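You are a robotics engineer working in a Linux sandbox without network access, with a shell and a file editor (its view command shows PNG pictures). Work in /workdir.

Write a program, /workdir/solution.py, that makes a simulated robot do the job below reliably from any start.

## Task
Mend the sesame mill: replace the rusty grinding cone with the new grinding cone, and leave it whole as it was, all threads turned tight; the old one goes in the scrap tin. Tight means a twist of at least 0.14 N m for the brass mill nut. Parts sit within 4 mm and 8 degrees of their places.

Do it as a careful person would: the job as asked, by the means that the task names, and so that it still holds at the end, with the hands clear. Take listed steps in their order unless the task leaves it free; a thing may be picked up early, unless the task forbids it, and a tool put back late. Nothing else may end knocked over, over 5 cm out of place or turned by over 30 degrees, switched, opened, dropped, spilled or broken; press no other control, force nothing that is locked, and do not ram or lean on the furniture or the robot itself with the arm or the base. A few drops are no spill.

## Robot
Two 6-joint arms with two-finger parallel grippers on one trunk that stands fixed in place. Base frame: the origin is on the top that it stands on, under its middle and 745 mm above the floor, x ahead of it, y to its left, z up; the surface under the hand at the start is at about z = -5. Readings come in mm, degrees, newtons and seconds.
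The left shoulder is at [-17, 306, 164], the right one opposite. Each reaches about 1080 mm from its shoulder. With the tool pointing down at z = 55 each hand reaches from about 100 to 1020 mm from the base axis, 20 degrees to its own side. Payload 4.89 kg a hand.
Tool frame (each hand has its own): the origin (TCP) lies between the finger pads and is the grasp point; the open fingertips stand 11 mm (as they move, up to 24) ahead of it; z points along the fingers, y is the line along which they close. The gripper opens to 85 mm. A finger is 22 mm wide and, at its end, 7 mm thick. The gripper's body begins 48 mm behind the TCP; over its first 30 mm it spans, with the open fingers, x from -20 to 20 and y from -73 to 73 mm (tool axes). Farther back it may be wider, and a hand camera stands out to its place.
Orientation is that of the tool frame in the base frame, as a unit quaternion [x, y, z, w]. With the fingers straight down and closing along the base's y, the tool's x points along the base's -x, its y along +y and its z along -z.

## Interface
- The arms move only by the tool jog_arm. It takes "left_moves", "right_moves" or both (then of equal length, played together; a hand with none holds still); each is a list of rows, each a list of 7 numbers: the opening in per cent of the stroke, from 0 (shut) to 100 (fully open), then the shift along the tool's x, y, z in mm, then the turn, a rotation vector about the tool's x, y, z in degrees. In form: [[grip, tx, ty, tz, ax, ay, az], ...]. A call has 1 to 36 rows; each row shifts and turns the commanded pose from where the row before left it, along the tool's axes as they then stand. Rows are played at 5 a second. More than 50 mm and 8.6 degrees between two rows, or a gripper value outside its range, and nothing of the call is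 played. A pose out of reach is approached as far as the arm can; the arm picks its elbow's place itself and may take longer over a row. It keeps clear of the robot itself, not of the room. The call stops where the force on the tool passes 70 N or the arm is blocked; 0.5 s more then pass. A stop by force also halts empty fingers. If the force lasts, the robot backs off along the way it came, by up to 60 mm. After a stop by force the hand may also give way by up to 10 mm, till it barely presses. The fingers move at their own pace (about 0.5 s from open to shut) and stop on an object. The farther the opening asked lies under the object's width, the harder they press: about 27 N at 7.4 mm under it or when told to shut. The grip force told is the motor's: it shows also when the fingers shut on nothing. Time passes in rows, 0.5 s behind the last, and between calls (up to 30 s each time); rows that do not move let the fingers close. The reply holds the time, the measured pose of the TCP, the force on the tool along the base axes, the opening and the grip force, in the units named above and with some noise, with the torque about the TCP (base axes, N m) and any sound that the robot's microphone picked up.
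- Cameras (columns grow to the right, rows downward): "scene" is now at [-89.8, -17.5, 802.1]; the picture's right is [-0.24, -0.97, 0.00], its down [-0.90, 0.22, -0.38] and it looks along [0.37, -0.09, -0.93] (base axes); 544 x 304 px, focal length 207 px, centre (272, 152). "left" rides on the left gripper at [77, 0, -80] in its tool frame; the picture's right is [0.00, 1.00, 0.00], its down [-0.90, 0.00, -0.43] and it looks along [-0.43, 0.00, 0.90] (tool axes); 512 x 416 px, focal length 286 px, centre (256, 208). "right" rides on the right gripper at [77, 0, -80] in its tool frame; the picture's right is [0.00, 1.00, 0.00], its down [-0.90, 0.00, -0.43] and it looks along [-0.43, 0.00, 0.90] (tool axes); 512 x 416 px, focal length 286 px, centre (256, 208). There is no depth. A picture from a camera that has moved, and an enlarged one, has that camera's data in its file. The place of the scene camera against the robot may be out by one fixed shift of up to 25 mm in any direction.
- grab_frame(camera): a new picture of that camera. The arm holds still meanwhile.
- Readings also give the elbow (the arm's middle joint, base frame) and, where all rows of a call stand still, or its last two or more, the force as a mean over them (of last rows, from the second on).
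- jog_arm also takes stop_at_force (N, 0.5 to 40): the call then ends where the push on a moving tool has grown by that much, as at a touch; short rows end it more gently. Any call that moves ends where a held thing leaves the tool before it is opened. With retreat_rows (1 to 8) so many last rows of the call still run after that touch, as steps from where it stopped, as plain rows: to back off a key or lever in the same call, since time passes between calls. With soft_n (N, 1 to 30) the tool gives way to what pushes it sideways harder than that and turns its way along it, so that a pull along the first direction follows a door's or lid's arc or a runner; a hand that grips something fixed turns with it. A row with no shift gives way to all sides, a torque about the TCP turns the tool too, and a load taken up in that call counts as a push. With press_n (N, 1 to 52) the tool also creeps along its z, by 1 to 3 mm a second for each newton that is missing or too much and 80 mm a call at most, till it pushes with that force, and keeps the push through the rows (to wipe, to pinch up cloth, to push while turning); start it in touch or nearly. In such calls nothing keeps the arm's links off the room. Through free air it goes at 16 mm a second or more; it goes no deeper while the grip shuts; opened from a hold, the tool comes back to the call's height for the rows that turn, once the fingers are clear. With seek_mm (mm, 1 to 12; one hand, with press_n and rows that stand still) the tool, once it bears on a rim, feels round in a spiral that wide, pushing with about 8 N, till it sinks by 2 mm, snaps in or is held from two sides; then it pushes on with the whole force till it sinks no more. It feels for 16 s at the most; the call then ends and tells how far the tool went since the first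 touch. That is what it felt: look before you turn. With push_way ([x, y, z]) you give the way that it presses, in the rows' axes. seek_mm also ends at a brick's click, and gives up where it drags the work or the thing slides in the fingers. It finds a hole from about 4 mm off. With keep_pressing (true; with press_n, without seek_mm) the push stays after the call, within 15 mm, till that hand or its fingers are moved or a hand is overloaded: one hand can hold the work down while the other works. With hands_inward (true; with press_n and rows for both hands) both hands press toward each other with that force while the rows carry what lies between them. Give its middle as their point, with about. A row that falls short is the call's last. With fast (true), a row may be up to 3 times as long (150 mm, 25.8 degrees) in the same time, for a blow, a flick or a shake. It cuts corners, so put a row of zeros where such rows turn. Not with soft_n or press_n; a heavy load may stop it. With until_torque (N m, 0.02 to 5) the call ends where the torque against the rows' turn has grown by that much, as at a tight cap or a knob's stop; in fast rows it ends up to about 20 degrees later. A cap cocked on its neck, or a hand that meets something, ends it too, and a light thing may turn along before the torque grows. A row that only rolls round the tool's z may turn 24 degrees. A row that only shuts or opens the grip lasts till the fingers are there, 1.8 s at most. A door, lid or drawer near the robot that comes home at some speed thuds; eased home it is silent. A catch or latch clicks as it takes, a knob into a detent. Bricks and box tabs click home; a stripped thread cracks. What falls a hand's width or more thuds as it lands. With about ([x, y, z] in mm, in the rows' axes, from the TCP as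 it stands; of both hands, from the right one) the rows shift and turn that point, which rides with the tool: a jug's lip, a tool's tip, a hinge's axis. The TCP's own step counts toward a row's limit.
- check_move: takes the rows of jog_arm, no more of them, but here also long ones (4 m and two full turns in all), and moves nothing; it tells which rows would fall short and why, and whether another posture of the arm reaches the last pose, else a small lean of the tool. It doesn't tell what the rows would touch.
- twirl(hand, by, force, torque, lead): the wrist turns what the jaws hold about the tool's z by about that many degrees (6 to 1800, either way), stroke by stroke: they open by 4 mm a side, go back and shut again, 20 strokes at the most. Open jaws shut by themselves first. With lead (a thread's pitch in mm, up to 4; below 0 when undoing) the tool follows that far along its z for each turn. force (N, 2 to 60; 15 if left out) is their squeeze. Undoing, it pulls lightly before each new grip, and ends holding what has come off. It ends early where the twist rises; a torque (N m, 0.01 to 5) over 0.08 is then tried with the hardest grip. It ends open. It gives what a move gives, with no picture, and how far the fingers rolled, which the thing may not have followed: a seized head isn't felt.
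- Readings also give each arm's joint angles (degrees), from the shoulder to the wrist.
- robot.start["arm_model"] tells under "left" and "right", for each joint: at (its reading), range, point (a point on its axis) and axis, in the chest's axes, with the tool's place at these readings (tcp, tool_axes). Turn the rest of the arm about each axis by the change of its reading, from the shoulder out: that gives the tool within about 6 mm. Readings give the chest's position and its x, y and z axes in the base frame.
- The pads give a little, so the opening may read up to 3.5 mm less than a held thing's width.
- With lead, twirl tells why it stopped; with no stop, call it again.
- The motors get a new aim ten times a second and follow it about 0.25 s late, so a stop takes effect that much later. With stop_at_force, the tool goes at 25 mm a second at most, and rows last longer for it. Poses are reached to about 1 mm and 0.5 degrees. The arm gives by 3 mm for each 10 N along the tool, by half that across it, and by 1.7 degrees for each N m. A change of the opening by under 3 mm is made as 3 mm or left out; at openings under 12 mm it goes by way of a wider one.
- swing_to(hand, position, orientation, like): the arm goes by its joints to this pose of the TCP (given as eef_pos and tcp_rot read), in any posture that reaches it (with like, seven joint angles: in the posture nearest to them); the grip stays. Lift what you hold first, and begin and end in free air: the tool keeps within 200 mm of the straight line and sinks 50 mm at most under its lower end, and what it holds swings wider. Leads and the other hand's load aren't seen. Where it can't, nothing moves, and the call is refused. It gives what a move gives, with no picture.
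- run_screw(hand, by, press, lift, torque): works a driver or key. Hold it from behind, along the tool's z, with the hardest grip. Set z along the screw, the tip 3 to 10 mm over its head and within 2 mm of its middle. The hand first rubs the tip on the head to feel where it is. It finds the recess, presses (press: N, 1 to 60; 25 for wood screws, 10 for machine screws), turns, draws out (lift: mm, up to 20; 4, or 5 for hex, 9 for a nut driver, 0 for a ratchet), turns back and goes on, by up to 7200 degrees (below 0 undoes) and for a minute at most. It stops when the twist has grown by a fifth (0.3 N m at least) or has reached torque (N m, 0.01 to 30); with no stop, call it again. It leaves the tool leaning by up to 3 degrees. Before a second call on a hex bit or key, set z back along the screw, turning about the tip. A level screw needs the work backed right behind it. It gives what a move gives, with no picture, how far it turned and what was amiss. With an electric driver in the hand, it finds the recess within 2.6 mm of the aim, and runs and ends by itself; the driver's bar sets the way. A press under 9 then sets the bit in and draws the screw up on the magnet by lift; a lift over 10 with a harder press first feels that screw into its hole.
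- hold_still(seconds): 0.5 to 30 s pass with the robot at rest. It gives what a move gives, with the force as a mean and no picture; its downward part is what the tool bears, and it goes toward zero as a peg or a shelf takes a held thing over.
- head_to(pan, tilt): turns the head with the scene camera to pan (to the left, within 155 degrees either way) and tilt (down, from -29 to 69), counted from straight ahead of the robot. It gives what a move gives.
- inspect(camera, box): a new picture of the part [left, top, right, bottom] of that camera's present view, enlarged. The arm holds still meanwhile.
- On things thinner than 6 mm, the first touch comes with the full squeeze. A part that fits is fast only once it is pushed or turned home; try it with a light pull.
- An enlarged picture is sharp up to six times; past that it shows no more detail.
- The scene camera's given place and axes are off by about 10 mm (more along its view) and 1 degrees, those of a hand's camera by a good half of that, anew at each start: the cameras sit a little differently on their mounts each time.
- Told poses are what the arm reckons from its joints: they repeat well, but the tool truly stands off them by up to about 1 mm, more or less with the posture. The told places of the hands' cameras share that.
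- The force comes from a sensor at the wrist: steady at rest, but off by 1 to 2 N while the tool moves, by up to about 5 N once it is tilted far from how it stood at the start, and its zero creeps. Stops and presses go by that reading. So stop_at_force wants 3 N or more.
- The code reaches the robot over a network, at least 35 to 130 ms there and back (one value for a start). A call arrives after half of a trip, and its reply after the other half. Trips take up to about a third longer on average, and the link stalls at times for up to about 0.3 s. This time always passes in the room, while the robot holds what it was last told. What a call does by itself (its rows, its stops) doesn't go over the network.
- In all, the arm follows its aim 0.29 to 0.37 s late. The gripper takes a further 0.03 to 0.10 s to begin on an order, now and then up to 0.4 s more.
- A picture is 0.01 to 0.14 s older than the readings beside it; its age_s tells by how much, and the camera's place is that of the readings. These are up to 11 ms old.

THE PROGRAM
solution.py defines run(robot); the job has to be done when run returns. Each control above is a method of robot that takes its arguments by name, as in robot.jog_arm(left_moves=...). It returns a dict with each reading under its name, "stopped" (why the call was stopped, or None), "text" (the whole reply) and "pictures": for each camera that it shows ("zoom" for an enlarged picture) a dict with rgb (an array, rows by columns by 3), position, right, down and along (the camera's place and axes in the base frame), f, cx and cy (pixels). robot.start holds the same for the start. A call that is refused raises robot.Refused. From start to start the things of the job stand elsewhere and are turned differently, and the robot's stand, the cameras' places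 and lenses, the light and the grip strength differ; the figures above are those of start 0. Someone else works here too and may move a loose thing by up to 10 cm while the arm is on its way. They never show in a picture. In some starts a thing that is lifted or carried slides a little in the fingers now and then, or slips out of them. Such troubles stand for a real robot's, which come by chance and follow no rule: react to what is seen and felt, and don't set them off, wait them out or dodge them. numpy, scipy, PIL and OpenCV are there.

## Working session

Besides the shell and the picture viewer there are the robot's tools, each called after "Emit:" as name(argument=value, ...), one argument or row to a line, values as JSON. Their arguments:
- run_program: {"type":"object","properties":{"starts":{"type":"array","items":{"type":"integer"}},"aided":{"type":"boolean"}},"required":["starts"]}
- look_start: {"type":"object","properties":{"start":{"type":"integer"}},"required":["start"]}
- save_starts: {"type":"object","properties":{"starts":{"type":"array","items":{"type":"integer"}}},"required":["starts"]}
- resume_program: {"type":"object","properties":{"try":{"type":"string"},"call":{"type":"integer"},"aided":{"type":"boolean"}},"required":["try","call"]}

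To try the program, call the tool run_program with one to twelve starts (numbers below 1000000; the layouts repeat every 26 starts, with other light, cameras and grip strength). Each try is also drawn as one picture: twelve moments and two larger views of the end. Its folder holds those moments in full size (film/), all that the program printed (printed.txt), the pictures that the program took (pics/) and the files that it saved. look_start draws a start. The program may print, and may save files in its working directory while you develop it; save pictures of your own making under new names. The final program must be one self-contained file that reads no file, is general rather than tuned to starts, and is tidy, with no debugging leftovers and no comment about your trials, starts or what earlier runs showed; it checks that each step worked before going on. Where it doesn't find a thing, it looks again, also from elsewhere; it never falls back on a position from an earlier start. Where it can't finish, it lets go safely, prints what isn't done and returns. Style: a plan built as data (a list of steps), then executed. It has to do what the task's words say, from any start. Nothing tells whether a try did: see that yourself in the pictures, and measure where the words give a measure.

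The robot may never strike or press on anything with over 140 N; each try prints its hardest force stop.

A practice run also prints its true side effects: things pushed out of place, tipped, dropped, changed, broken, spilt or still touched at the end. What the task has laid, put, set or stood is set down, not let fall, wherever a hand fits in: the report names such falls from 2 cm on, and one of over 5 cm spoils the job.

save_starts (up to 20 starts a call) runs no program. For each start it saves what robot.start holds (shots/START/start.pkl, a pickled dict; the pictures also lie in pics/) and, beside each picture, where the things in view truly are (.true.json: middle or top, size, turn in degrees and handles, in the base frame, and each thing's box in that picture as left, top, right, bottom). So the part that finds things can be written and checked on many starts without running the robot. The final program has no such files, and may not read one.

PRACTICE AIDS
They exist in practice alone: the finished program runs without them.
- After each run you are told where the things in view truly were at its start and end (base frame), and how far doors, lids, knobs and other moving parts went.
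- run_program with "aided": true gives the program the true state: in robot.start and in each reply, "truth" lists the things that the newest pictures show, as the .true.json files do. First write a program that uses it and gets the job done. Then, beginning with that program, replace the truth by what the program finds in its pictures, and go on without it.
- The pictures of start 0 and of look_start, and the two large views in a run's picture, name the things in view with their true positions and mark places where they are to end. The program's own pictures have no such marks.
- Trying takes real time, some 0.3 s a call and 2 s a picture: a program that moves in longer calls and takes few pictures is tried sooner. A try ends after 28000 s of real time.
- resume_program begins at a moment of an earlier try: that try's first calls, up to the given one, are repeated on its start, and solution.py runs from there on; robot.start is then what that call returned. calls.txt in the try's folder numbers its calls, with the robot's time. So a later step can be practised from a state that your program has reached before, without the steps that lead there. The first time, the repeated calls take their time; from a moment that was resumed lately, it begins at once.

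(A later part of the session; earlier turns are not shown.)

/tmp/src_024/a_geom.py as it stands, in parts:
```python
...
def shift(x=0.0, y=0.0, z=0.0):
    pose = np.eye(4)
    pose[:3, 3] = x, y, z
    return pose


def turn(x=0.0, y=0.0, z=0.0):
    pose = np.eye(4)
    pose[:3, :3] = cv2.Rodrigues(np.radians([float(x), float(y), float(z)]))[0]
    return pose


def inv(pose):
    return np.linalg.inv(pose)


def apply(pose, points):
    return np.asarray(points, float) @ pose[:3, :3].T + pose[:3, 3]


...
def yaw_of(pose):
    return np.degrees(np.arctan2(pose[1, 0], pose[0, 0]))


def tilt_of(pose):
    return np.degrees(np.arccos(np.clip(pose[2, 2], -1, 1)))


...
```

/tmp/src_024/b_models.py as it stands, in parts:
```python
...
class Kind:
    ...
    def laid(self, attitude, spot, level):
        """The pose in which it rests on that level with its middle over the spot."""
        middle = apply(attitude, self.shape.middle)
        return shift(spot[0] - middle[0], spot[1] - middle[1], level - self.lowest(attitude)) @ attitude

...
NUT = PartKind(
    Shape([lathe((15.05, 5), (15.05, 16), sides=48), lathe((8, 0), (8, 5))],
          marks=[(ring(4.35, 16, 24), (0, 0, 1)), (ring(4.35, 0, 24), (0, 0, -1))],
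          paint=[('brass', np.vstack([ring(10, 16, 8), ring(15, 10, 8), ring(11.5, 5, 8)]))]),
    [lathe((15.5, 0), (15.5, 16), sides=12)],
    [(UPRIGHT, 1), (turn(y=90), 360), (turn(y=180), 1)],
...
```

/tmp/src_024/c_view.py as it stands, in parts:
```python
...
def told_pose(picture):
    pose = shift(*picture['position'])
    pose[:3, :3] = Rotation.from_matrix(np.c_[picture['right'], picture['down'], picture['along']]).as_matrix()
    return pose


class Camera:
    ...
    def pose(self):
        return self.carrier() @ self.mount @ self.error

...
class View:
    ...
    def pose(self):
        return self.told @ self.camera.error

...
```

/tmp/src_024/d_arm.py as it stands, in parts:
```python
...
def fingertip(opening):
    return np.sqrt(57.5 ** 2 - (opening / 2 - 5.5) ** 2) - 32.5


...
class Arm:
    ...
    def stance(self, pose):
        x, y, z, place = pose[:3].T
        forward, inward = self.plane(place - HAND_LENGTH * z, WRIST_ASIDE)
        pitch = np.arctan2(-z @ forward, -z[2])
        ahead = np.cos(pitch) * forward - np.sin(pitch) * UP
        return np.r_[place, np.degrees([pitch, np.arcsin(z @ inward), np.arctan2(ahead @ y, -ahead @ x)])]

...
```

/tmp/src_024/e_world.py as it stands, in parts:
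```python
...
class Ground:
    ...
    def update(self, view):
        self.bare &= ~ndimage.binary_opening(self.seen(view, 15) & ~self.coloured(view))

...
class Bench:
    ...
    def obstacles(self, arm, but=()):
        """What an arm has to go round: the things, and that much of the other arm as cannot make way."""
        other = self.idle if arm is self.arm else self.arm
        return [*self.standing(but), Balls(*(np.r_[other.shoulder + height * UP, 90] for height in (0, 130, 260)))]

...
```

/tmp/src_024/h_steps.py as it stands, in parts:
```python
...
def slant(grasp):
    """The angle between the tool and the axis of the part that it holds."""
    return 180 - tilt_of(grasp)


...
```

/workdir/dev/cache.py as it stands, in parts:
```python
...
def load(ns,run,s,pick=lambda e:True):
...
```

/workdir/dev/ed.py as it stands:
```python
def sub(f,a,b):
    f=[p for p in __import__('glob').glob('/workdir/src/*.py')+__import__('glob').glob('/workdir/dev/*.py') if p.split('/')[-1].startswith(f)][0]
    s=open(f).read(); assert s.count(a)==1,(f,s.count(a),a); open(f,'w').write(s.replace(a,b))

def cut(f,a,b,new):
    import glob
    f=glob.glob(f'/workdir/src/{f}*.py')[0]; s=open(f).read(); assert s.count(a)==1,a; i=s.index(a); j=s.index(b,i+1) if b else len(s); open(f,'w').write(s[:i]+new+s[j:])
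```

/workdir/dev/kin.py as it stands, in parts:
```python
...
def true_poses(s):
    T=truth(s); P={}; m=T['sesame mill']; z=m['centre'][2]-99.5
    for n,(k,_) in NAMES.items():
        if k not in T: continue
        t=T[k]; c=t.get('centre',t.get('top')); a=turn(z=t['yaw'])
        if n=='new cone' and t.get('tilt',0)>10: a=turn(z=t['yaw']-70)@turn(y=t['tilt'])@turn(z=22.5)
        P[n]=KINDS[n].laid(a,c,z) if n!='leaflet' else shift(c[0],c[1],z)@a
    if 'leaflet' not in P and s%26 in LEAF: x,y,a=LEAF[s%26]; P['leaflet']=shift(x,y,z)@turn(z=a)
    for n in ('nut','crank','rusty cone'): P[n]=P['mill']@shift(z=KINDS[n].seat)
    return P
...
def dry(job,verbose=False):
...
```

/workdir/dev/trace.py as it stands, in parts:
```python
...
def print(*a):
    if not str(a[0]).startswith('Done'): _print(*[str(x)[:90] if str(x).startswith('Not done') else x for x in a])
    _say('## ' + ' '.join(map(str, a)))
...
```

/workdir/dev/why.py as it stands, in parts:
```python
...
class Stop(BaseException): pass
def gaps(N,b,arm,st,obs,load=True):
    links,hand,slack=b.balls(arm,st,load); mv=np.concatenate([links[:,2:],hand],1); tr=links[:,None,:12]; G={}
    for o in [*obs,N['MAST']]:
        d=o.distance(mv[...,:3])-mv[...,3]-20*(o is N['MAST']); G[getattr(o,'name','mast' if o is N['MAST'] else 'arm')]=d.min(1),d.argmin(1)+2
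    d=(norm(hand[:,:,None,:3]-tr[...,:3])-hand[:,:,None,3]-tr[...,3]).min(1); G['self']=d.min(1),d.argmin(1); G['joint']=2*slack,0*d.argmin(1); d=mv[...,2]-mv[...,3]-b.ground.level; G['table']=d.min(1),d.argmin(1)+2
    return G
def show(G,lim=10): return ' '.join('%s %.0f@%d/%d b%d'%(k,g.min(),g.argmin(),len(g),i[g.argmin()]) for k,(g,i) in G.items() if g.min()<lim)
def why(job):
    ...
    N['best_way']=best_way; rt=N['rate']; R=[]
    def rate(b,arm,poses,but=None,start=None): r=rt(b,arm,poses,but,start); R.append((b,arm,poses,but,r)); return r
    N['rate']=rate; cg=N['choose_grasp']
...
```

View /workdir/runs/024_start43/film.png

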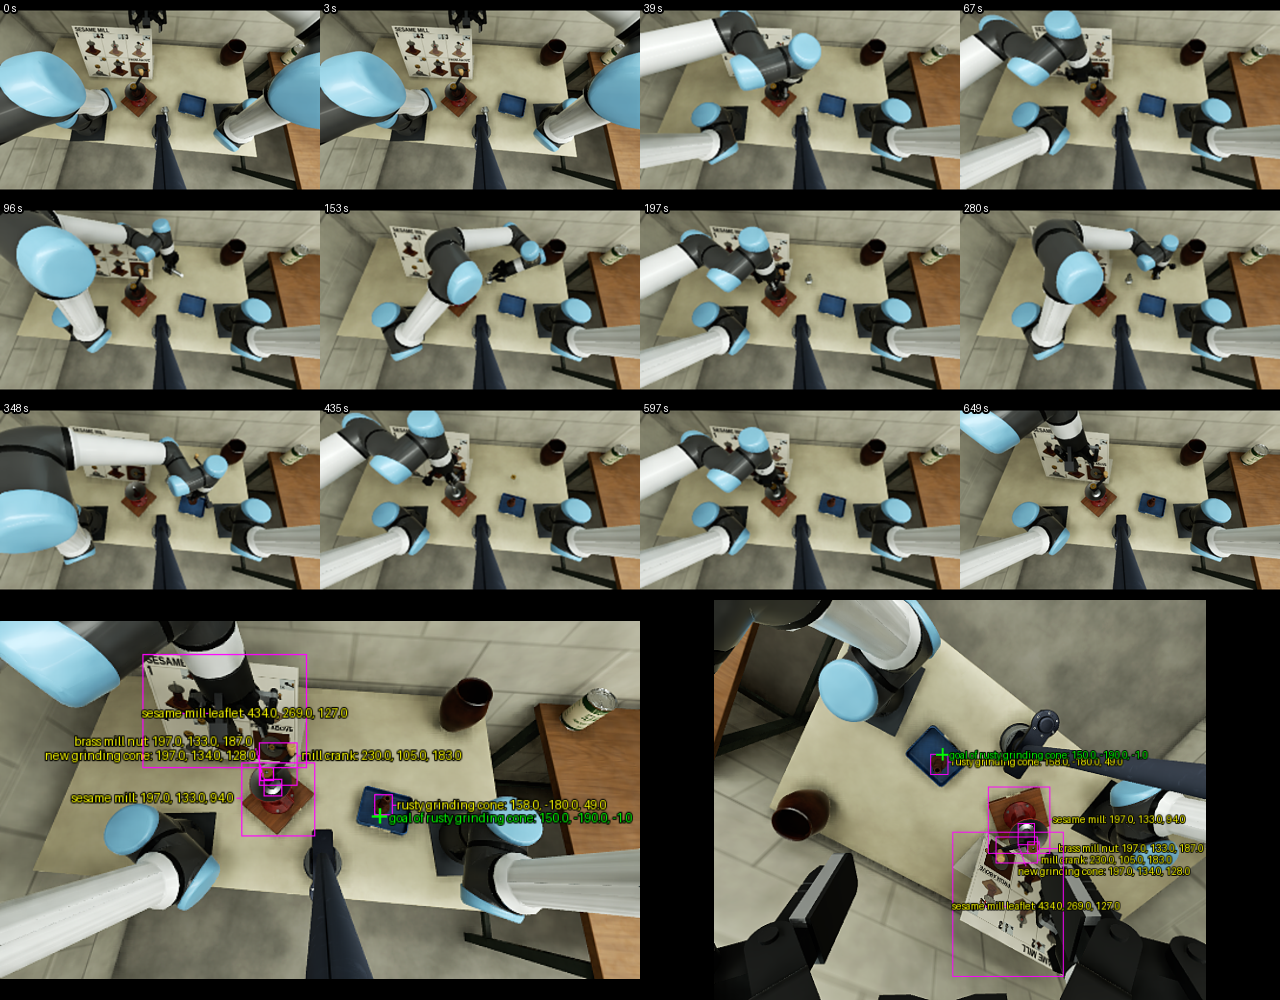

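```bash
cd /workdir && cat dev/shot.py dev/moved.py; cat > /tmp/t1.py <<'E'
import sys,pickle; sys.path.insert(0,'/workdir/dev')
from why import *
N,rob,B,out=dry((43,0),True)
b=N['Bench'](rob); P=rob.P
for n in P: b.things[n].pose=P[n]
print({n:(p[:3,3],yaw_of(p)) for n,p in P.items()})
rec=pickle.load(open('/workdir/runs/024_start43/rec.pkl','rb'))
for i,(name,k,rep) in enumerate(rec[:80]):
    if name=='jog_arm' and 'left_moves' in k and i>40:
        p=b.idle.pose; poses=[]
        for r in k['left_moves']: p=p@shift(*r[1:4])@turn(*r[4:]); poses.append(p)
        st=np.array([b.idle.stance(p) for p in poses])
        print(i,st[-1],show(gaps(N,b,b.idle,st,[b.leaflet]),30))
    if isinstance(rep,dict): b.link.readings.update({a:v for a,v in rep.items() if a!='pictures'})
E
OMP_NUM_THREADS=1 python /tmp/t1.py; grep -n "calibrate\|measure(scene, mill" runs/024_start43/log.txt
```

```text
import sys, pickle, json, os, numpy as np
sys.path.insert(0,'/workdir/dev')
from rp import *
ns={}; exec(compile(source(),'sol','exec'),ns); globals().update({k:v for k,v in ns.items() if not k.startswith('__')})
STARTS=sorted(int(x) for x in os.listdir('/workdir/shots'))
def truth(s):
    T={}
    for c in ('scene','left','right'):
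        try: T.update({t['name']:t for t in json.load(open(f'/workdir/shots/{s}/pics/000_{c}.true.json'))['things']})
        except Exception: pass
    return T
class Still:
    class Refused(Exception): pass
    def __init__(s,n): s.start=pickle.load(open(f'/workdir/shots/{n}/start.pkl','rb'))
    def grab_frame(s,camera): return s.start
    def inspect(s,camera,box):
        p=s.start['pictures'][camera]; l,t,r,b=box; h,w=p['rgb'].shape[:2]; k=min(w/(r-l),h/(b-t))
        M=np.array([[k,0,-(l-.5)*k-.5],[0,k,-(t-.5)*k-.5]]); rgb=cv2.warpAffine(np.asarray(p['rgb']),M,(round((r-l)*k),round((b-t)*k)),flags=cv2.INTER_CUBIC)
        return {'pictures':{'zoom':{**p,'rgb':rgb,'f':p['f']*k,'cx':(p['cx']-l)*k,'cy':(p['cy']-t)*k}}}
import sys,glob,re,numpy as np
for f in sorted(sum((glob.glob(f'/workdir/runs/{int(r):03d}_start*/log.txt') for r in sys.argv[1:]),[])):
    last={}; tcp={}; n=0
    for l in open(f):
        m=re.match(r' +#(\d+) t\S+ jog_ ([lr])\d+ .*?\[(.*?)\] F',l)
        if m: n=m[1]; tcp[m[2]]=np.array(eval(m[3]))
        m=re.match(r' +TRUE (.*?) \((\[.*?\]), (.*?), (.*?)\)',l)
        if m:
            p=np.array(eval(m[2]))
            if m[1] in last and np.linalg.norm((p-last[m[1]])[:2])>3 and all(np.linalg.norm(t-p)>90 for t in tcp.values()): print(f[14:-8],n,m[1],last[m[1]],p,m[3],m[4])
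            last[m[1]]=p
{'mill': (array([197., 133.,  -6.]), np.float64(-41.0)), 'scrap tin': (array([ 150., -190.,   -6.]), np.float64(-107.0)), 'leaflet': (array([450., 253.,  -6.]), np.float64(-94.0)), 'new cone': (array([135.,  -9.,  23.]), np.float64(-46.310143624598666)), 'nut': (array([197., 133., 178.]), np.float64(-41.0)), 'crank': (array([197., 133., 163.]), np.float64(-41.0)), 'rusty cone': (array([197., 133.,  78.]), np.float64(-41.0))}
41 [122. -19. 109.  -1.   7. 114.] mast 18@1/3 b40
42 [114. -24.  30.  -0.   7. 112.] mast 2@3/4 b41 table 20@3/4 b35
43 [114. -24.  30.  -0.   7. 112.] mast 2@0/2 b41 table 20@0/2 b35
44 [115. -24.  77.  -1.   7. 112.] mast 2@0/4 b41
46 [364. -73.  77.  -2.  17.  83.] leaflet -8@9/11 b45 mast 28@0/11 b41
49 [364. -75.  76.  -2.  17.  83.] leaflet -5@0/1 b45
50 [364. -75.  36.  -2.  17.  84.] leaflet -6@0/2 b45 table 26@1/2 b35
51 [364. -75.  35.  -2.  17.  84.] leaflet -5@0/1 b45 table 26@0/1 b35
52 [364. -75.  36.  -2.  17.  84.] leaflet -5@0/3 b45 table 26@0/3 b35
53 [364. -75.  30.  -2.  17.  84.] leaflet -5@3/4 b45 table 21@3/4 b35
54 [363. -74.  30.  -2.  17.  84.] leaflet -6@0/3 b45 table 20@0/3 b35
55 [364. -74.  28.  -2.  17.  84.] leaflet -6@0/1 b45 table 19@0/1 b35
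56 [364. -74.  30.  -2.  17.  84.] leaflet -6@0/3 b45 table 21@0/3 b35
57 [364. -74.  30.  -2.  17.  84.] leaflet -6@0/2 b45 table 21@0/2 b35
58 [376. -55. 106.  -1.  17.  86.] leaflet -26@3/4 b45
60 [ 323. -145.  269.   20.  -21.  -88.] leaflet -15@0/36 b45
61 [ 310. -168.   84.   26.  -31. -133.] 
63 [ 310. -169.   84.   26.  -31. -133.] 
64 [ 335. -124.   22.   24.  -32. -129.] table 11@3/4 b45
65 [ 335. -124.   22.   24.  -32. -129.] table 11@0/2 b45
66 [ 335. -124.   68.   24.  -32. -129.] table 23@0/4 b45
68 [317. -67. 120.  57. -22.  14.] 
71 [317. -68. 120.  57. -22.  13.] 
72 [317. -68.  78.  58. -22.  13.] 
73 [317. -68.  79.  58. -22.  13.] 
74 [317. -68.  79.  58. -22.  13.] 
75 [317. -68.  73.  58. -22.  13.] 
76 [317. -68.  74.  58. -22.  13.] 
77 [317. -68.  74.  58. -22.  13.] 
78 [ 325. -137.  114.   58.  -20.   12.] 
11:  measure(scene, mill, [(218.04 123.68 -5.00 y0.0 t0.0) ..24], 35) = [(208.72 119.00 13.43 y138.3 t0.0), 0.66]
61:  measure(scene, mill, [(208.72 119.00 -5.00 y-41.7 t0.0)], 45) = [(209.00 119.25 -5.58 y-41.8 t0.0), 0.70]
92:  calibrate() = None err [1.5  3.71 4.51] [-0.32  0.39  0.19] mill (196.72 133.72 -5.17 y-41.3 t0.0)
```

```bash
cd /workdir && cat > /tmp/t2.py <<'E'
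import sys,pickle; sys.path.insert(0,'/workdir/dev')
from why import *
N,rob,B,out=dry((5,0),True)
N['PLAN'][:]=N['PLAN'][:3]; N['run'](rob); b=B[0]; nut=b.nut; arm=b.arm
nut.pose=NUT.laid(turn(z=60)@turn(y=90),(341,-257),b.ground.level)
for g,w in N['grasps'](nut.kind,nut.pose):
    tool=nut.pose@g; arm.opening=48; rest=N['righted'](nut.kind,g)
    st=np.array([arm.stance(tool@shift(z=-80)),arm.stance(tool)])
    goals=N['Aside'].goals(b,nut); r=N['rate'](b,arm,[x@rest@g for x in goals],[nut],tool)
    print('slant %.0f tool %.0f'%(slant(g),slant(tool)),st[1],N['rate'](b,arm,[tool],[nut]),show(gaps(N,b,arm,st,b.obstacles(arm,[nut]),False)),'|',tilt_of(rest),r.min(),show(gaps(N,b,arm,np.array([arm.stance(goals[r.argmin()]@rest@g)]),b.obstacles(arm,[nut]),False)))
E
OMP_NUM_THREADS=1 python /tmp/t2.py
```

```text
slant 165 tool 75 [ 334. -269.   10.   68.  -46. -164.] [inf] mill -43@1/2 b16 crank -59@1/2 b16 rusty cone -52@1/2 b16 arm -1@0/2 b24 mast -54@0/2 b14 joint -20@0/2 b0 table -71@1/2 b45 | 90.0 inf mill -12@0/1 b19 scrap tin -43@0/1 b24 crank -13@0/1 b19 rusty cone -5@0/1 b18 mast -39@0/1 b14 joint 3@0/1 b0 table -71@0/1 b45
slant 150 tool 60 [ 334. -268.   15.   48.  -41. -149.] [inf] mill -30@0/2 b16 crank -35@0/2 b16 rusty cone -33@0/2 b16 arm -19@0/2 b24 mast -39@0/2 b14 joint -20@0/2 b0 table -36@1/2 b45 | 90.0 inf mill 10@0/1 b20 scrap tin 1@0/1 b46 crank -28@0/1 b20 mast -10@0/1 b14 table -36@0/1 b45
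slant 135 tool 45 [ 336. -266.   18.   32.  -34. -138.] [2.] mill 3@0/2 b16 crank 3@0/2 b16 arm 0@0/2 b24 mast -17@0/2 b14 joint -5@0/2 b0 table -1@1/2 b45 | 90.0 1.2438118049664069 table -1@0/1 b45
slant 120 tool 30 [ 338. -262.   19.   18.  -24. -129.] [1.] table 5@1/2 b28 | 90.0 0.6790480992845719 table 5@0/1 b28
slant 105 tool 15 [ 340. -258.   19.    8.  -13. -122.] [1.] table 5@1/2 b28 | 90.0 0.6749036672064379 table 5@0/1 b28
slant 90 tool 0 [ 342. -255.   18.    0.   -0. -117.] [1.] table 5@1/2 b26 | 90.0 0.7143621671032991 table 5@0/1 b26
slant 75 tool 15 [ 347. -247.   39.   -6.   14. -112.] [1.]  | 0.0 inf mill -3@0/1 b19 scrap tin -48@0/1 b22 crank 2@0/1 b18 rusty cone 9@0/1 b18 mast -52@0/1 b14 joint -0@0/1 b0 table -71@0/1 b45
slant 60 tool 30 [ 349. -243.   29.   -9.   29. -109.] [inf] leaflet -18@1/2 b22 | 0.0 inf scrap tin -14@0/1 b45 crank -17@0/1 b20 mast -18@0/1 b14 table -36@0/1 b45
slant 45 tool 45 [ 351. -240.   22.  -11.   44. -106.] [inf] leaflet -64@1/2 b22 new cone -1@1/2 b42 table 9@1/2 b33 | 0.0 1.660634232763753 mast 5@0/1 b14 table -1@0/1 b45
slant 30 tool 60 [ 351. -239.   16.  -13.   59. -105.] [inf] leaflet -96@1/2 b22 new cone -12@0/2 b32 table 6@1/2 b33 | 0.0 0.9183626131630567 table 5@0/1 b28
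slant 15 tool 75 [ 351. -239.   10.  -20.   74. -111.] [inf] leaflet -100@1/2 b22 new cone -10@0/2 b32 joint -10@0/2 b0 table -6@1/2 b24 | 0.0 0.8801022885003233 table 5@0/1 b28
slant 15 tool 75 [ 351. -239.   10.  -20.   74.   69.] [inf] leaflet -100@1/2 b22 new cone -10@0/2 b39 joint -10@0/2 b0 table -70@1/2 b45 | 0.0 0.8863654896018536 table 5@0/1 b26
slant 30 tool 60 [ 351. -239.   16.  -13.   59.   75.] [inf] leaflet -96@1/2 b22 new cone -12@0/2 b39 table -34@1/2 b45 | 0.0 0.9170022965545666 table 5@0/1 b33
slant 45 tool 45 [ 351. -240.   22.  -11.   44.   74.] [inf] leaflet -64@1/2 b22 new cone -1@1/2 b42 table 4@1/2 b45 | 0.0 1.2735481240548505 mast 5@0/1 b14 table 5@0/1 b26
slant 60 tool 30 [ 349. -243.   29.   -9.   29.   71.] [inf] leaflet -18@1/2 b22 | 0.0 inf scrap tin 7@0/1 b41 crank -17@0/1 b20 mast -18@0/1 b14 table 4@0/1 b26
slant 75 tool 15 [ 347. -247.   39.   -6.   14.   68.] [1.]  | 0.0 inf mill -3@0/1 b19 scrap tin -48@0/1 b22 crank 2@0/1 b18 rusty cone 9@0/1 b18 mast -52@0/1 b14 joint -0@0/1 b0 table -40@0/1 b24
slant 90 tool 0 [ 342. -255.   18.   -0.    0.   63.] [1.] table 5@1/2 b33 | 90.0 0.760517836679327 table 5@0/1 b33
slant 105 tool 15 [ 340. -258.   19.    8.  -13.   58.] [1.] table 5@1/2 b33 | 90.0 0.6871886804473155 table 5@0/1 b33
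slant 120 tool 30 [ 338. -262.   19.   18.  -24.   51.] [1.] table 5@1/2 b26 | 90.0 0.6790726406484003 table 5@0/1 b33
slant 135 tool 45 [ 336. -266.   18.   32.  -34.   42.] [1.] mill 3@0/2 b16 crank 3@0/2 b16 arm 0@0/2 b24 mast -17@0/2 b14 joint -5@0/2 b0 table 5@1/2 b26 | 90.0 0.8559569947415642 table 5@0/1 b26
slant 150 tool 60 [ 334. -268.   15.   48.  -41.   31.] [inf] mill -30@0/2 b16 crank -35@0/2 b16 rusty cone -33@0/2 b16 arm -19@0/2 b24 mast -39@0/2 b14 joint -20@0/2 b0 table 4@1/2 b33 | 90.0 5.910431805446084 crank -1@0/1 b18 mast -6@0/1 b14 table 4@0/1 b26
slant 165 tool 75 [ 334. -269.   10.   68.  -46.   16.] [inf] mill -43@1/2 b16 crank -59@1/2 b16 rusty cone -52@1/2 b16 arm -1@0/2 b24 mast -54@0/2 b14 joint -20@0/2 b0 table 3@1/2 b33 | 90.0 inf mill -12@0/1 b19 scrap tin -43@0/1 b24 crank -13@0/1 b19 rusty cone -5@0/1 b18 mast -39@0/1 b14 joint 3@0/1 b0 table -47@0/1 b24
```

```bash
cd /workdir && python - <<'E'
import sys; sys.path.insert(0,'dev')
from ed import *
sub('why',"-20*(o is N['MAST'])","-10*(o is N['MAST'])")
sub('why',"tr=links[:,None,:12]","tr=links[:,None,:14]")
sub('why',"def rate(b,arm,poses,but=None,start=None)","def rate(b,arm,poses,but=(),start=None)")
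E
grep -n "spot(left, new cone)\|spot(right, new cone)\|measure(.*new cone.* = \[(" runs/024_start69/log.txt runs/024_start147/log.txt | cut -c1-220
cat > /tmp/t3.py <<'E'
import sys,pickle; sys.path.insert(0,'/workdir/dev')
from why import *
for s in (69,147):
  N,rob,B,out=dry((s,0),True)
  N['PLAN'][:]=N['PLAN'][:2]; N['run'](rob); b=B[0]; part=b.new_cone; part.pose=rob.P['new cone']; print(part.pose[:3,2:]*(100,1))
  for arm in (b.arm,):
    for g,w in N['grasps'](part.kind,part.pose):
      tool=part.pose@g; arm.opening=w+18; rest=N['righted'](part.kind,g)
      st=np.array([arm.stance(tool@shift(z=-80)),arm.stance(tool)]); G=gaps(N,b,arm,st,b.obstacles(arm,[part]),False)
      if min(v[0].min() for v in G.values())>-25: print(arm.name,w,'slant %.0f tool %.0f'%(slant(g),slant(tool)),st[1],show(G,3))
E
OMP_NUM_THREADS=1 python /tmp/t3.py
```

```text
runs/024_start69/log.txt:38:  measure(scene, new cone, [(93.37 -10.86 -5.00 y0.0 t0.0) ..204], 35) = [(115.12 2.43 23.36 y127.3 t99.1), 0.53]
runs/024_start69/log.txt:43:  measure(scene, new cone, [(84.38 -38.28 -5.00 y0.0 t0.0) ..204], 35) = [(115.21 2.22 21.98 y-13.8 t97.4), 0.49]
runs/024_start69/log.txt:101:  measure(right, new cone, [(122.42 -22.89 23.68 y127.3 t99.1) ..205], 25) = [(120.99 -19.80 23.33 y126.9 t99.6), 0.48]
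runs/024_start69/log.txt:145:  measure(left, new cone, [(120.99 -19.80 23.33 y126.9 t99.6) ..205], 25) = [(120.55 -20.56 23.04 y128.6 t99.2), 0.64]
runs/024_start69/log.txt:159:  measure(left, new cone, [(120.55 -20.56 23.04 y128.6 t99.2) ..205], 25) = [(120.86 -20.37 23.72 y128.0 t99.5), 0.65]
runs/024_start69/log.txt:174:  measure(right, new cone, [(120.86 -20.37 23.72 y128.0 t99.5) ..205], 25) = [(121.13 -19.77 23.86 y126.7 t99.6), 0.50]
runs/024_start69/log.txt:189:  measure(left, new cone, [(121.13 -19.77 23.86 y126.7 t99.6) ..205], 25) = [(120.99 -20.36 23.35 y128.2 t99.4), 0.64]
runs/024_start147/log.txt:38:  measure(scene, new cone, [(58.12 -60.75 -5.00 y0.0 t0.0) ..204], 35) = [(44.84 -65.68 23.54 y-107.2 t99.4), 0.70]
runs/024_start147/log.txt:86:  measure(left, new cone, [(51.70 -75.26 22.10 y-107.2 t99.4) ..205], 25) = [(54.00 -76.29 21.06 y-110.2 t99.5), 0.66]
runs/024_start147/log.txt:130:  measure(right, new cone, [(54.00 -76.29 21.06 y-110.2 t99.5) ..205], 25) = [(53.72 -75.70 21.74 y-110.1 t99.2), 0.63]
runs/024_start147/log.txt:145:  measure(left, new cone, [(53.72 -75.70 21.74 y-110.1 t99.2) ..205], 25) = [(53.80 -76.04 21.10 y-110.5 t99.6), 0.67]
runs/024_start147/log.txt:160:  measure(right, new cone, [(53.80 -76.04 21.10 y-110.5 t99.6) ..205], 25) = [(53.63 -75.58 21.68 y-109.9 t99.2), 0.63]
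runs/024_start147/log.txt:175:  measure(left, new cone, [(53.63 -75.58 21.68 y-109.9 t99.2) ..205], 25) = [(54.27 -76.23 21.10 y-110.5 t99.6), 0.69]
[[  49.   73.]
 [  86. -107.]
 [ -16.   24.]]
left 24 slant 90 tool 9 [110. -44.  25.  -5.   8.  57.] mill -9@1/2 b45 mast -18@1/2 b39
left 24 slant 120 tool 21 [106. -49.  25.  15. -15.  43.] mast -20@1/2 b39
left 24 slant 135 tool 36 [104. -53.  25.  29. -22.  35.] mast -12@1/2 b38
left 24 slant 150 tool 51 [103. -56.  22.  44. -28.  26.] scrap tin -4@1/2 b31 mast -6@1/2 b39
left 24 slant 150 tool 51 [ 103.  -56.   22.   44.  -28. -154.] scrap tin -4@1/2 b38 mast -6@1/2 b32 table -14@1/2 b45
left 24 slant 135 tool 36 [ 104.  -53.   25.   29.  -22. -145.] mast -12@1/2 b31
left 24 slant 120 tool 21 [ 106.  -49.   25.   15.  -15. -137.] mast -20@1/2 b32
left 24 slant 90 tool 9 [ 110.  -44.   25.   -5.    8. -123.] mast -18@1/2 b32
left 24 slant 75 tool 24 [ 112.  -40.   25.  -11.   22. -117.] nut -2@1/2 b23 crank -1@1/2 b23 rusty cone 0@1/2 b23 mast -10@1/2 b32
left 47 slant 90 tool 9 [ 88. -82.  32.  -6.   7.  52.] scrap tin -6@1/2 b26 mast -17@1/2 b41
left 47 slant 105 tool 6 [ 86. -85.  32.   4.  -4.  46.] scrap tin -6@1/2 b26 mast -12@1/2 b39
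left 47 slant 120 tool 21 [ 84. -87.  31.  16. -14.  39.] scrap tin -6@1/2 b26 mast -2@1/2 b39
left 47 slant 135 tool 36 [ 83. -90.  29.  30. -21.  32.] scrap tin -6@1/2 b26 mast 2@1/2 b45
left 47 slant 150 tool 51 [ 82. -92.  27.  45. -27.  24.] scrap tin -6@1/2 b27
left 47 slant 150 tool 51 [  82.  -92.   27.   45.  -27. -156.] scrap tin -6@1/2 b36 table -9@1/2 b45
left 47 slant 135 tool 36 [  83.  -90.   29.   30.  -21. -148.] scrap tin -6@1/2 b35
left 47 slant 120 tool 21 [  84.  -87.   31.   16.  -14. -141.] scrap tin -6@1/2 b35 mast -2@1/2 b32
left 47 slant 105 tool 6 [  86.  -85.   32.    4.   -4. -134.] scrap tin -6@1/2 b35 mast -12@1/2 b32
left 47 slant 90 tool 9 [  88.  -82.   32.   -6.    7. -128.] scrap tin -6@1/2 b35 mast -17@1/2 b41
[[-99. 152.]
 [ -5. -70.]
 [-16.  22.]]
left 24 slant 90 tool 9 [ 79. -74.  23.  -2.  -9. -79.] mast -23@1/2 b32
left 24 slant 105 tool 6 [ 83. -74.  23.   2.   6. -72.] mast -12@1/2 b45
left 24 slant 120 tool 21 [ 86. -74.  23.   9.  19. -63.] mast -1@1/2 b45
left 24 slant 135 tool 36 [ 90. -74.  23.  21.  30. -53.] scrap tin 3@1/2 b38 mast -3@1/2 b45
left 24 slant 150 tool 51 [ 93. -74.  20.  36.  39. -41.] mill -11@1/2 b23 scrap tin -4@1/2 b38 nut -12@1/2 b23 crank -20@0/2 b43
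left 24 slant 150 tool 51 [ 93. -74.  20.  36.  39. 139.] mill -12@1/2 b45 scrap tin -4@1/2 b31 nut -12@1/2 b23 crank -20@0/2 b43 table -14@1/2 b45
left 24 slant 135 tool 36 [ 90. -74.  23.  21.  30. 127.] mill 2@1/2 b45 scrap tin 3@1/2 b31
left 24 slant 120 tool 21 [ 86. -74.  23.   9.  19. 117.] 
left 24 slant 105 tool 6 [ 83. -74.  23.   2.   6. 108.] mast -12@1/2 b42
left 24 slant 90 tool 9 [ 79. -74.  23.  -2.  -9. 101.] mast -23@1/2 b39
left 47 slant 90 tool 9 [124. -72.  30.  -2.  -9. -74.] scrap tin -5@1/2 b33 mast -17@1/2 b45
left 47 slant 105 tool 6 [127. -72.  30.   2.   6. -67.] scrap tin -5@1/2 b33 mast -5@1/2 b45
left 47 slant 120 tool 21 [130. -72.  29.  11.  18. -58.] scrap tin -5@1/2 b33 mast -3@1/2 b45
left 47 slant 135 tool 36 [133. -71.  27.  23.  29. -49.] mill -1@0/2 b32 scrap tin -6@1/2 b33 crank -13@1/2 b44
left 47 slant 135 tool 36 [133. -71.  27.  23.  29. 131.] mill -1@0/2 b39 scrap tin -6@1/2 b28 crank -13@1/2 b44
left 47 slant 120 tool 21 [130. -72.  29.  11.  18. 122.] scrap tin -5@1/2 b28
left 47 slant 105 tool 6 [127. -72.  30.   2.   6. 113.] scrap tin -5@1/2 b28
left 47 slant 90 tool 9 [124. -72.  30.  -2.  -9. 106.] scrap tin -5@1/2 b28 mast -7@1/2 b41
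```

View /workdir/runs/024_start147/film.png

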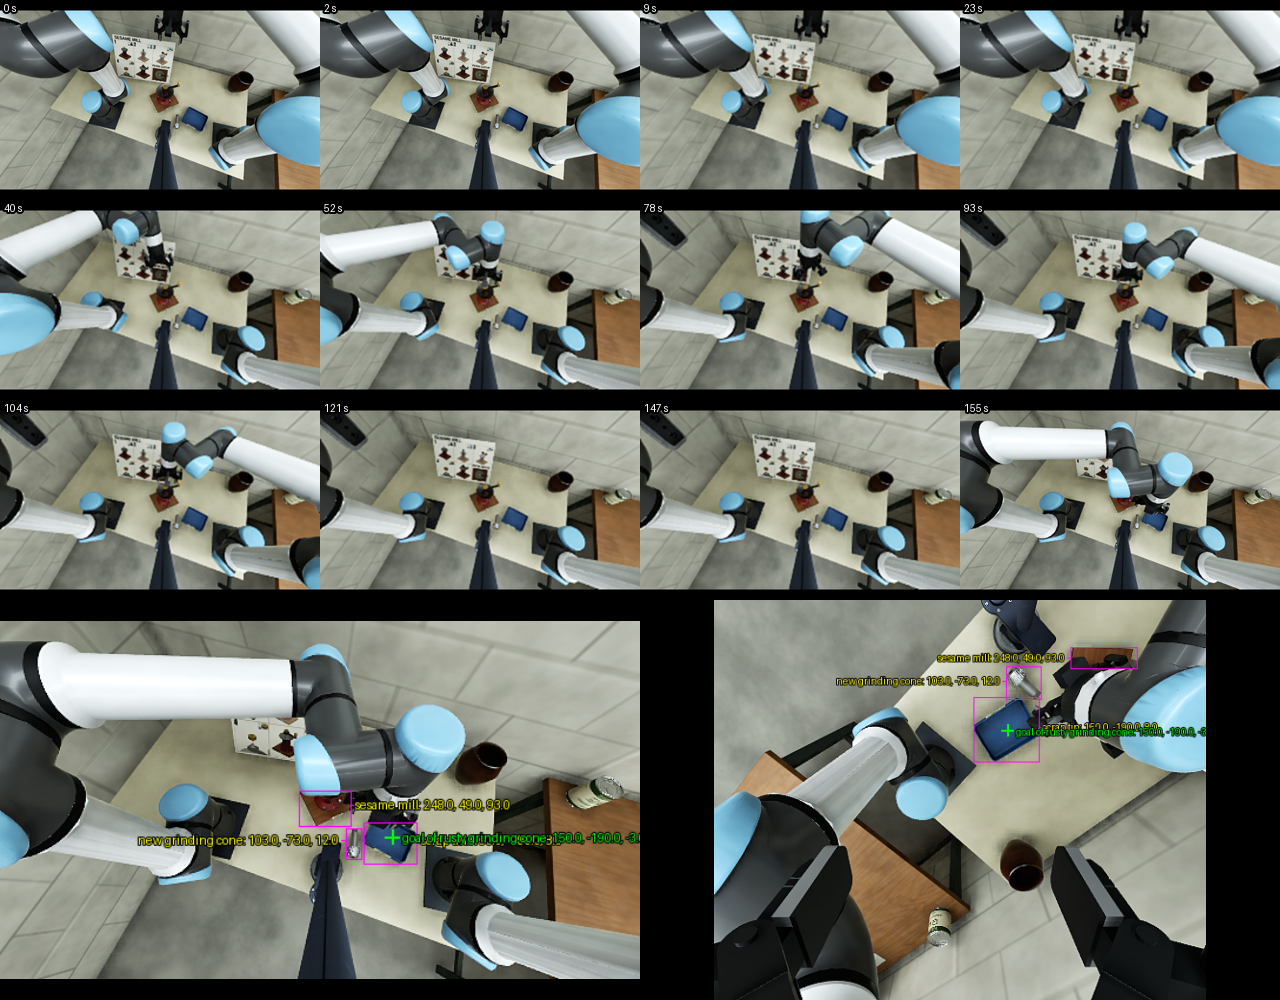

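```bash
cd /workdir && python - <<'E'
import sys; sys.path.insert(0,'dev')
from ed import *
sub('kin',"a=turn(z=t['yaw']-70)@turn(y=t['tilt'])@turn(z=22.5)","a=turn(z={69:-117.6,147:3.5,43:-173}.get(s,t['yaw']-70))@turn(y=t['tilt'])@turn(z=22.5)")
E
sed -i 's/for arm in (b.arm,)/for arm in (b.arm,b.idle)/; s/>-25/>-14/' /tmp/t3.py; OMP_NUM_THREADS=1 python /tmp/t3.py; grep -n "scrap tin" runs/024_start147/log.txt runs/024_start69/log.txt| cut -c1-200; grep -n "calibrate\|measure(scene, mill" runs/024_start{69,147}/log.txt | cut -c1-200
```

```text
[[-46. 121.]
 [-88. -20.]
 [-16.  24.]]
left 24 slant 60 tool 39 [  84.  -91.   24.   33.  -21. -151.] scrap tin -10@1/2 b37
left 24 slant 75 tool 24 [  85.  -88.   25.   19.  -15. -144.] scrap tin -10@1/2 b37
left 24 slant 90 tool 9 [  87.  -85.   25.    7.   -6. -137.] scrap tin -10@1/2 b37 mast -4@1/2 b32
left 24 slant 105 tool 6 [  89.  -82.   25.   -4.    4. -132.] scrap tin -7@1/2 b37 mast -12@1/2 b41
left 24 slant 105 tool 6 [ 89. -82.  25.  -4.   4.  48.] scrap tin -7@1/2 b30 mast -12@1/2 b41
left 24 slant 90 tool 9 [ 87. -85.  25.   7.  -6.  43.] scrap tin -10@1/2 b30 mast -4@1/2 b39
left 24 slant 75 tool 24 [ 85. -88.  25.  19. -15.  36.] scrap tin -10@1/2 b30 mast -4@1/2 b45
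left 24 slant 60 tool 39 [ 84. -91.  24.  33. -21.  29.] scrap tin -10@1/2 b30
left 24 slant 45 tool 54 [ 82. -94.  21.  49. -26.  21.] scrap tin -9@1/2 b30 arm 3@0/2 b44 mast -11@0/2 b14
right 24 slant 75 tool 24 [ 85. -88.  25. -24.   0.  -1.] scrap tin -10@1/2 b37 joint -7@1/2 b0
right 24 slant 90 tool 9 [ 87. -85.  25.  -9.   0.  -1.] scrap tin -10@1/2 b37 mast -4@1/2 b32
right 24 slant 105 tool 6 [ 89. -82.  25.   6.  -0.  -0.] scrap tin -7@1/2 b37 mast -12@1/2 b41
[[ 99.  54.]
 [  6. -76.]
 [-16.  22.]]
left 24 slant 75 tool 24 [130. -71.  23.  13.  20. 123.] scrap tin -8@1/2 b30
left 24 slant 90 tool 9 [127. -72.  23.   4.   8. 114.] scrap tin -9@1/2 b30
left 24 slant 105 tool 6 [123. -72.  23.  -2.  -6. 107.] scrap tin -10@1/2 b30 mast -8@1/2 b42
left 24 slant 90 tool 9 [127. -72.  23.   4.   8. -66.] scrap tin -9@1/2 b37 mast -3@1/2 b45
left 24 slant 75 tool 24 [130. -71.  23.  13.  20. -57.] scrap tin -8@1/2 b37 mast -3@1/2 b45
left 47 slant 90 tool 9 [ 82. -74.  30.   3.   8. 109.] mast -11@1/2 b41
left 47 slant 90 tool 9 [ 82. -74.  30.   3.   8. -71.] mast -11@1/2 b41
right 24 slant 75 tool 24 [ 130.  -71.   23.   19.   16. -141.] scrap tin -8@1/2 b30
right 24 slant 90 tool 9 [ 127.  -72.   23.    6.    7. -132.] scrap tin -9@1/2 b30
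right 24 slant 105 tool 6 [ 123.  -72.   23.   -3.   -5. -123.] scrap tin -10@1/2 b30 mast -8@1/2 b42
right 24 slant 120 tool 21 [ 120.  -72.   23.   -8.  -19. -113.] scrap tin -9@1/2 b30 mast -13@0/2 b39
right 24 slant 90 tool 9 [127. -72.  23.   6.   7.  48.] scrap tin -9@1/2 b37 mast -3@1/2 b45
right 24 slant 75 tool 24 [130. -71.  23.  19.  16.  39.] scrap tin -8@1/2 b37 mast -3@1/2 b45
right 24 slant 30 tool 69 [136. -71.  15.  66.  28.  12.] mill -10@0/2 b32 scrap tin -10@1/2 b39 crank -1@1/2 b25
right 47 slant 90 tool 9 [  82.  -74.   30.    5.    7. -126.] mast -11@1/2 b41
right 47 slant 90 tool 9 [ 82. -74.  30.   5.   7.  54.] mast -11@1/2 b41
runs/024_start147/log.txt:7:          TRUE scrap tin ([150.0, -190.0, -3.0], -107.0, None)
runs/024_start147/log.txt:19:  measure(scene, scrap tin, [(138.81 -178.69 -5.00 y0.0 t0.0) ..24], 35) = [(140.91 -180.66 -5.00 y72.3 t0.0), 0.73]
runs/024_start147/log.txt:20:  spot(scene, scrap tin) = (140.91 -180.66 -5.00 y72.3 t0.0)
runs/024_start147/log.txt:40:## Done: find the mill and the scrap tin.
runs/024_start147/log.txt:47:          TRUE scrap tin ([150.0, -190.0, 8.0], -107.0, 0)
runs/024_start147/log.txt:182:## Not done: have the new cone standing ready; unscrew the nut and lay it aside; lift off the crank and lay it aside; put the rusty cone in the scrap tin; fit the new con
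runs/024_start69/log.txt:7:          TRUE scrap tin ([150.0, -190.0, 0.0], -107.0, None)
runs/024_start69/log.txt:19:  measure(scene, scrap tin, [(147.36 -164.31 -5.00 y0.0 t0.0) ..24], 35) = [(145.93 -166.99 -5.00 y73.6 t0.0), 0.70]
runs/024_start69/log.txt:20:  spot(scene, scrap tin) = (145.93 -166.99 -5.00 y73.6 t0.0)
runs/024_start69/log.txt:55:## Done: find the mill and the scrap tin.
runs/024_start69/log.txt:66:          TRUE scrap tin ([150.0, -190.0, 11.0], -107.0, 0)
runs/024_start69/log.txt:196:## Not done: have the new cone standing ready; unscrew the nut and lay it aside; lift off the crank and lay it aside; put the rusty cone in the scrap tin; fit the new cone
runs/024_start69/log.txt:11:  measure(scene, mill, [(186.52 137.19 -5.00 y0.0 t0.0) ..24], 35) = [(189.30 139.36 -14.22 y151.2 t0.0), 0.60]
runs/024_start69/log.txt:58:  measure(scene, mill, [(189.30 139.36 -5.00 y-28.8 t0.0)], 45) = [(189.01 139.24 -4.29 y-29.0 t0.0), 0.61]
runs/024_start69/log.txt:89:  calibrate() = None err [ 4.05  3.53 15.29] [-0.15  0.06  0.1 ] mill (196.31 113.93 -4.76 y-29.5 t0.0)
runs/024_start69/log.txt:137:  calibrate() = None err [-2.24  4.16  7.82] [-0.56  0.15 -0.42] mill (195.94 113.85 -4.87 y-29.4 t0.0)
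runs/024_start147/log.txt:11:  measure(scene, mill, [(236.33 59.35 -5.00 y0.0 t0.0) ..24], 35) = [(240.22 57.64 -7.68 y128.4 t0.0), 0.60]
runs/024_start147/log.txt:43:  measure(scene, mill, [(240.22 57.64 -5.00 y-51.6 t0.0)], 45) = [(240.81 58.12 -7.07 y-51.8 t0.0), 0.63]
runs/024_start147/log.txt:74:  calibrate() = None err [-0.19 -3.44  4.74] [-0.41 -0.26 -0.3 ] mill (247.67 48.54 -6.49 y-51.2 t0.0)
runs/024_start147/log.txt:122:  calibrate() = None err [ 3.49  4.37 -1.62] [-0.06  0.35 -0.05] mill (247.35 48.64 -6.54 y-51.1 t0.0)
```

```bash
cd /workdir && cat > /tmp/t4.py <<'E'
import sys,pickle; sys.path.insert(0,'/workdir/dev')
from shot import *
rec=pickle.load(open('/workdir/runs/024_start31/rec.pkl','rb'))
for i,(name,k,rep) in enumerate(rec):
    if isinstance(rep,dict) and 'left_grip_width' in rep: R=rep
    if name=='grab_frame' and k['camera']=='left' and 20<R['left_grip_width']<50: break
p=rep['pictures']['left']; im=cv2.imdecode(p['rgb'],1); T=shift(*R['left_eef_pos']); T[:3,:3]=Rotation.from_quat(R['left_tcp_rot']).as_matrix(); w=R['left_grip_width']; print(i,w)
C=inv(told_pose(p))@T; out=[]
for x in (7.5,):
    Y,Z=np.meshgrid(np.arange(-10,60,.125),np.arange(10,-60,-.125)); P=apply(C,np.dstack([Y*0+x,Y+w/2,Z+fingertip(w)])); uv=(P[...,:2]/P[...,2:]*p['f']+(p['cx'],p['cy'])).astype(np.float32)
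    o=cv2.remap(im,uv,None,cv2.INTER_CUBIC); o=(255*(o/255.)**.5).astype(np.uint8); o[::80]=(255,0,0); o[:,::80]=(255,0,0); out.append(o)
out.append(cv2.resize((255*(im/255.)**.5).astype(np.uint8),(689,560)))
cv2.imwrite('/tmp/m.png',np.hstack(out)[...,::-1])
E
python /tmp/t4.py
```

```text
132 27.5
```

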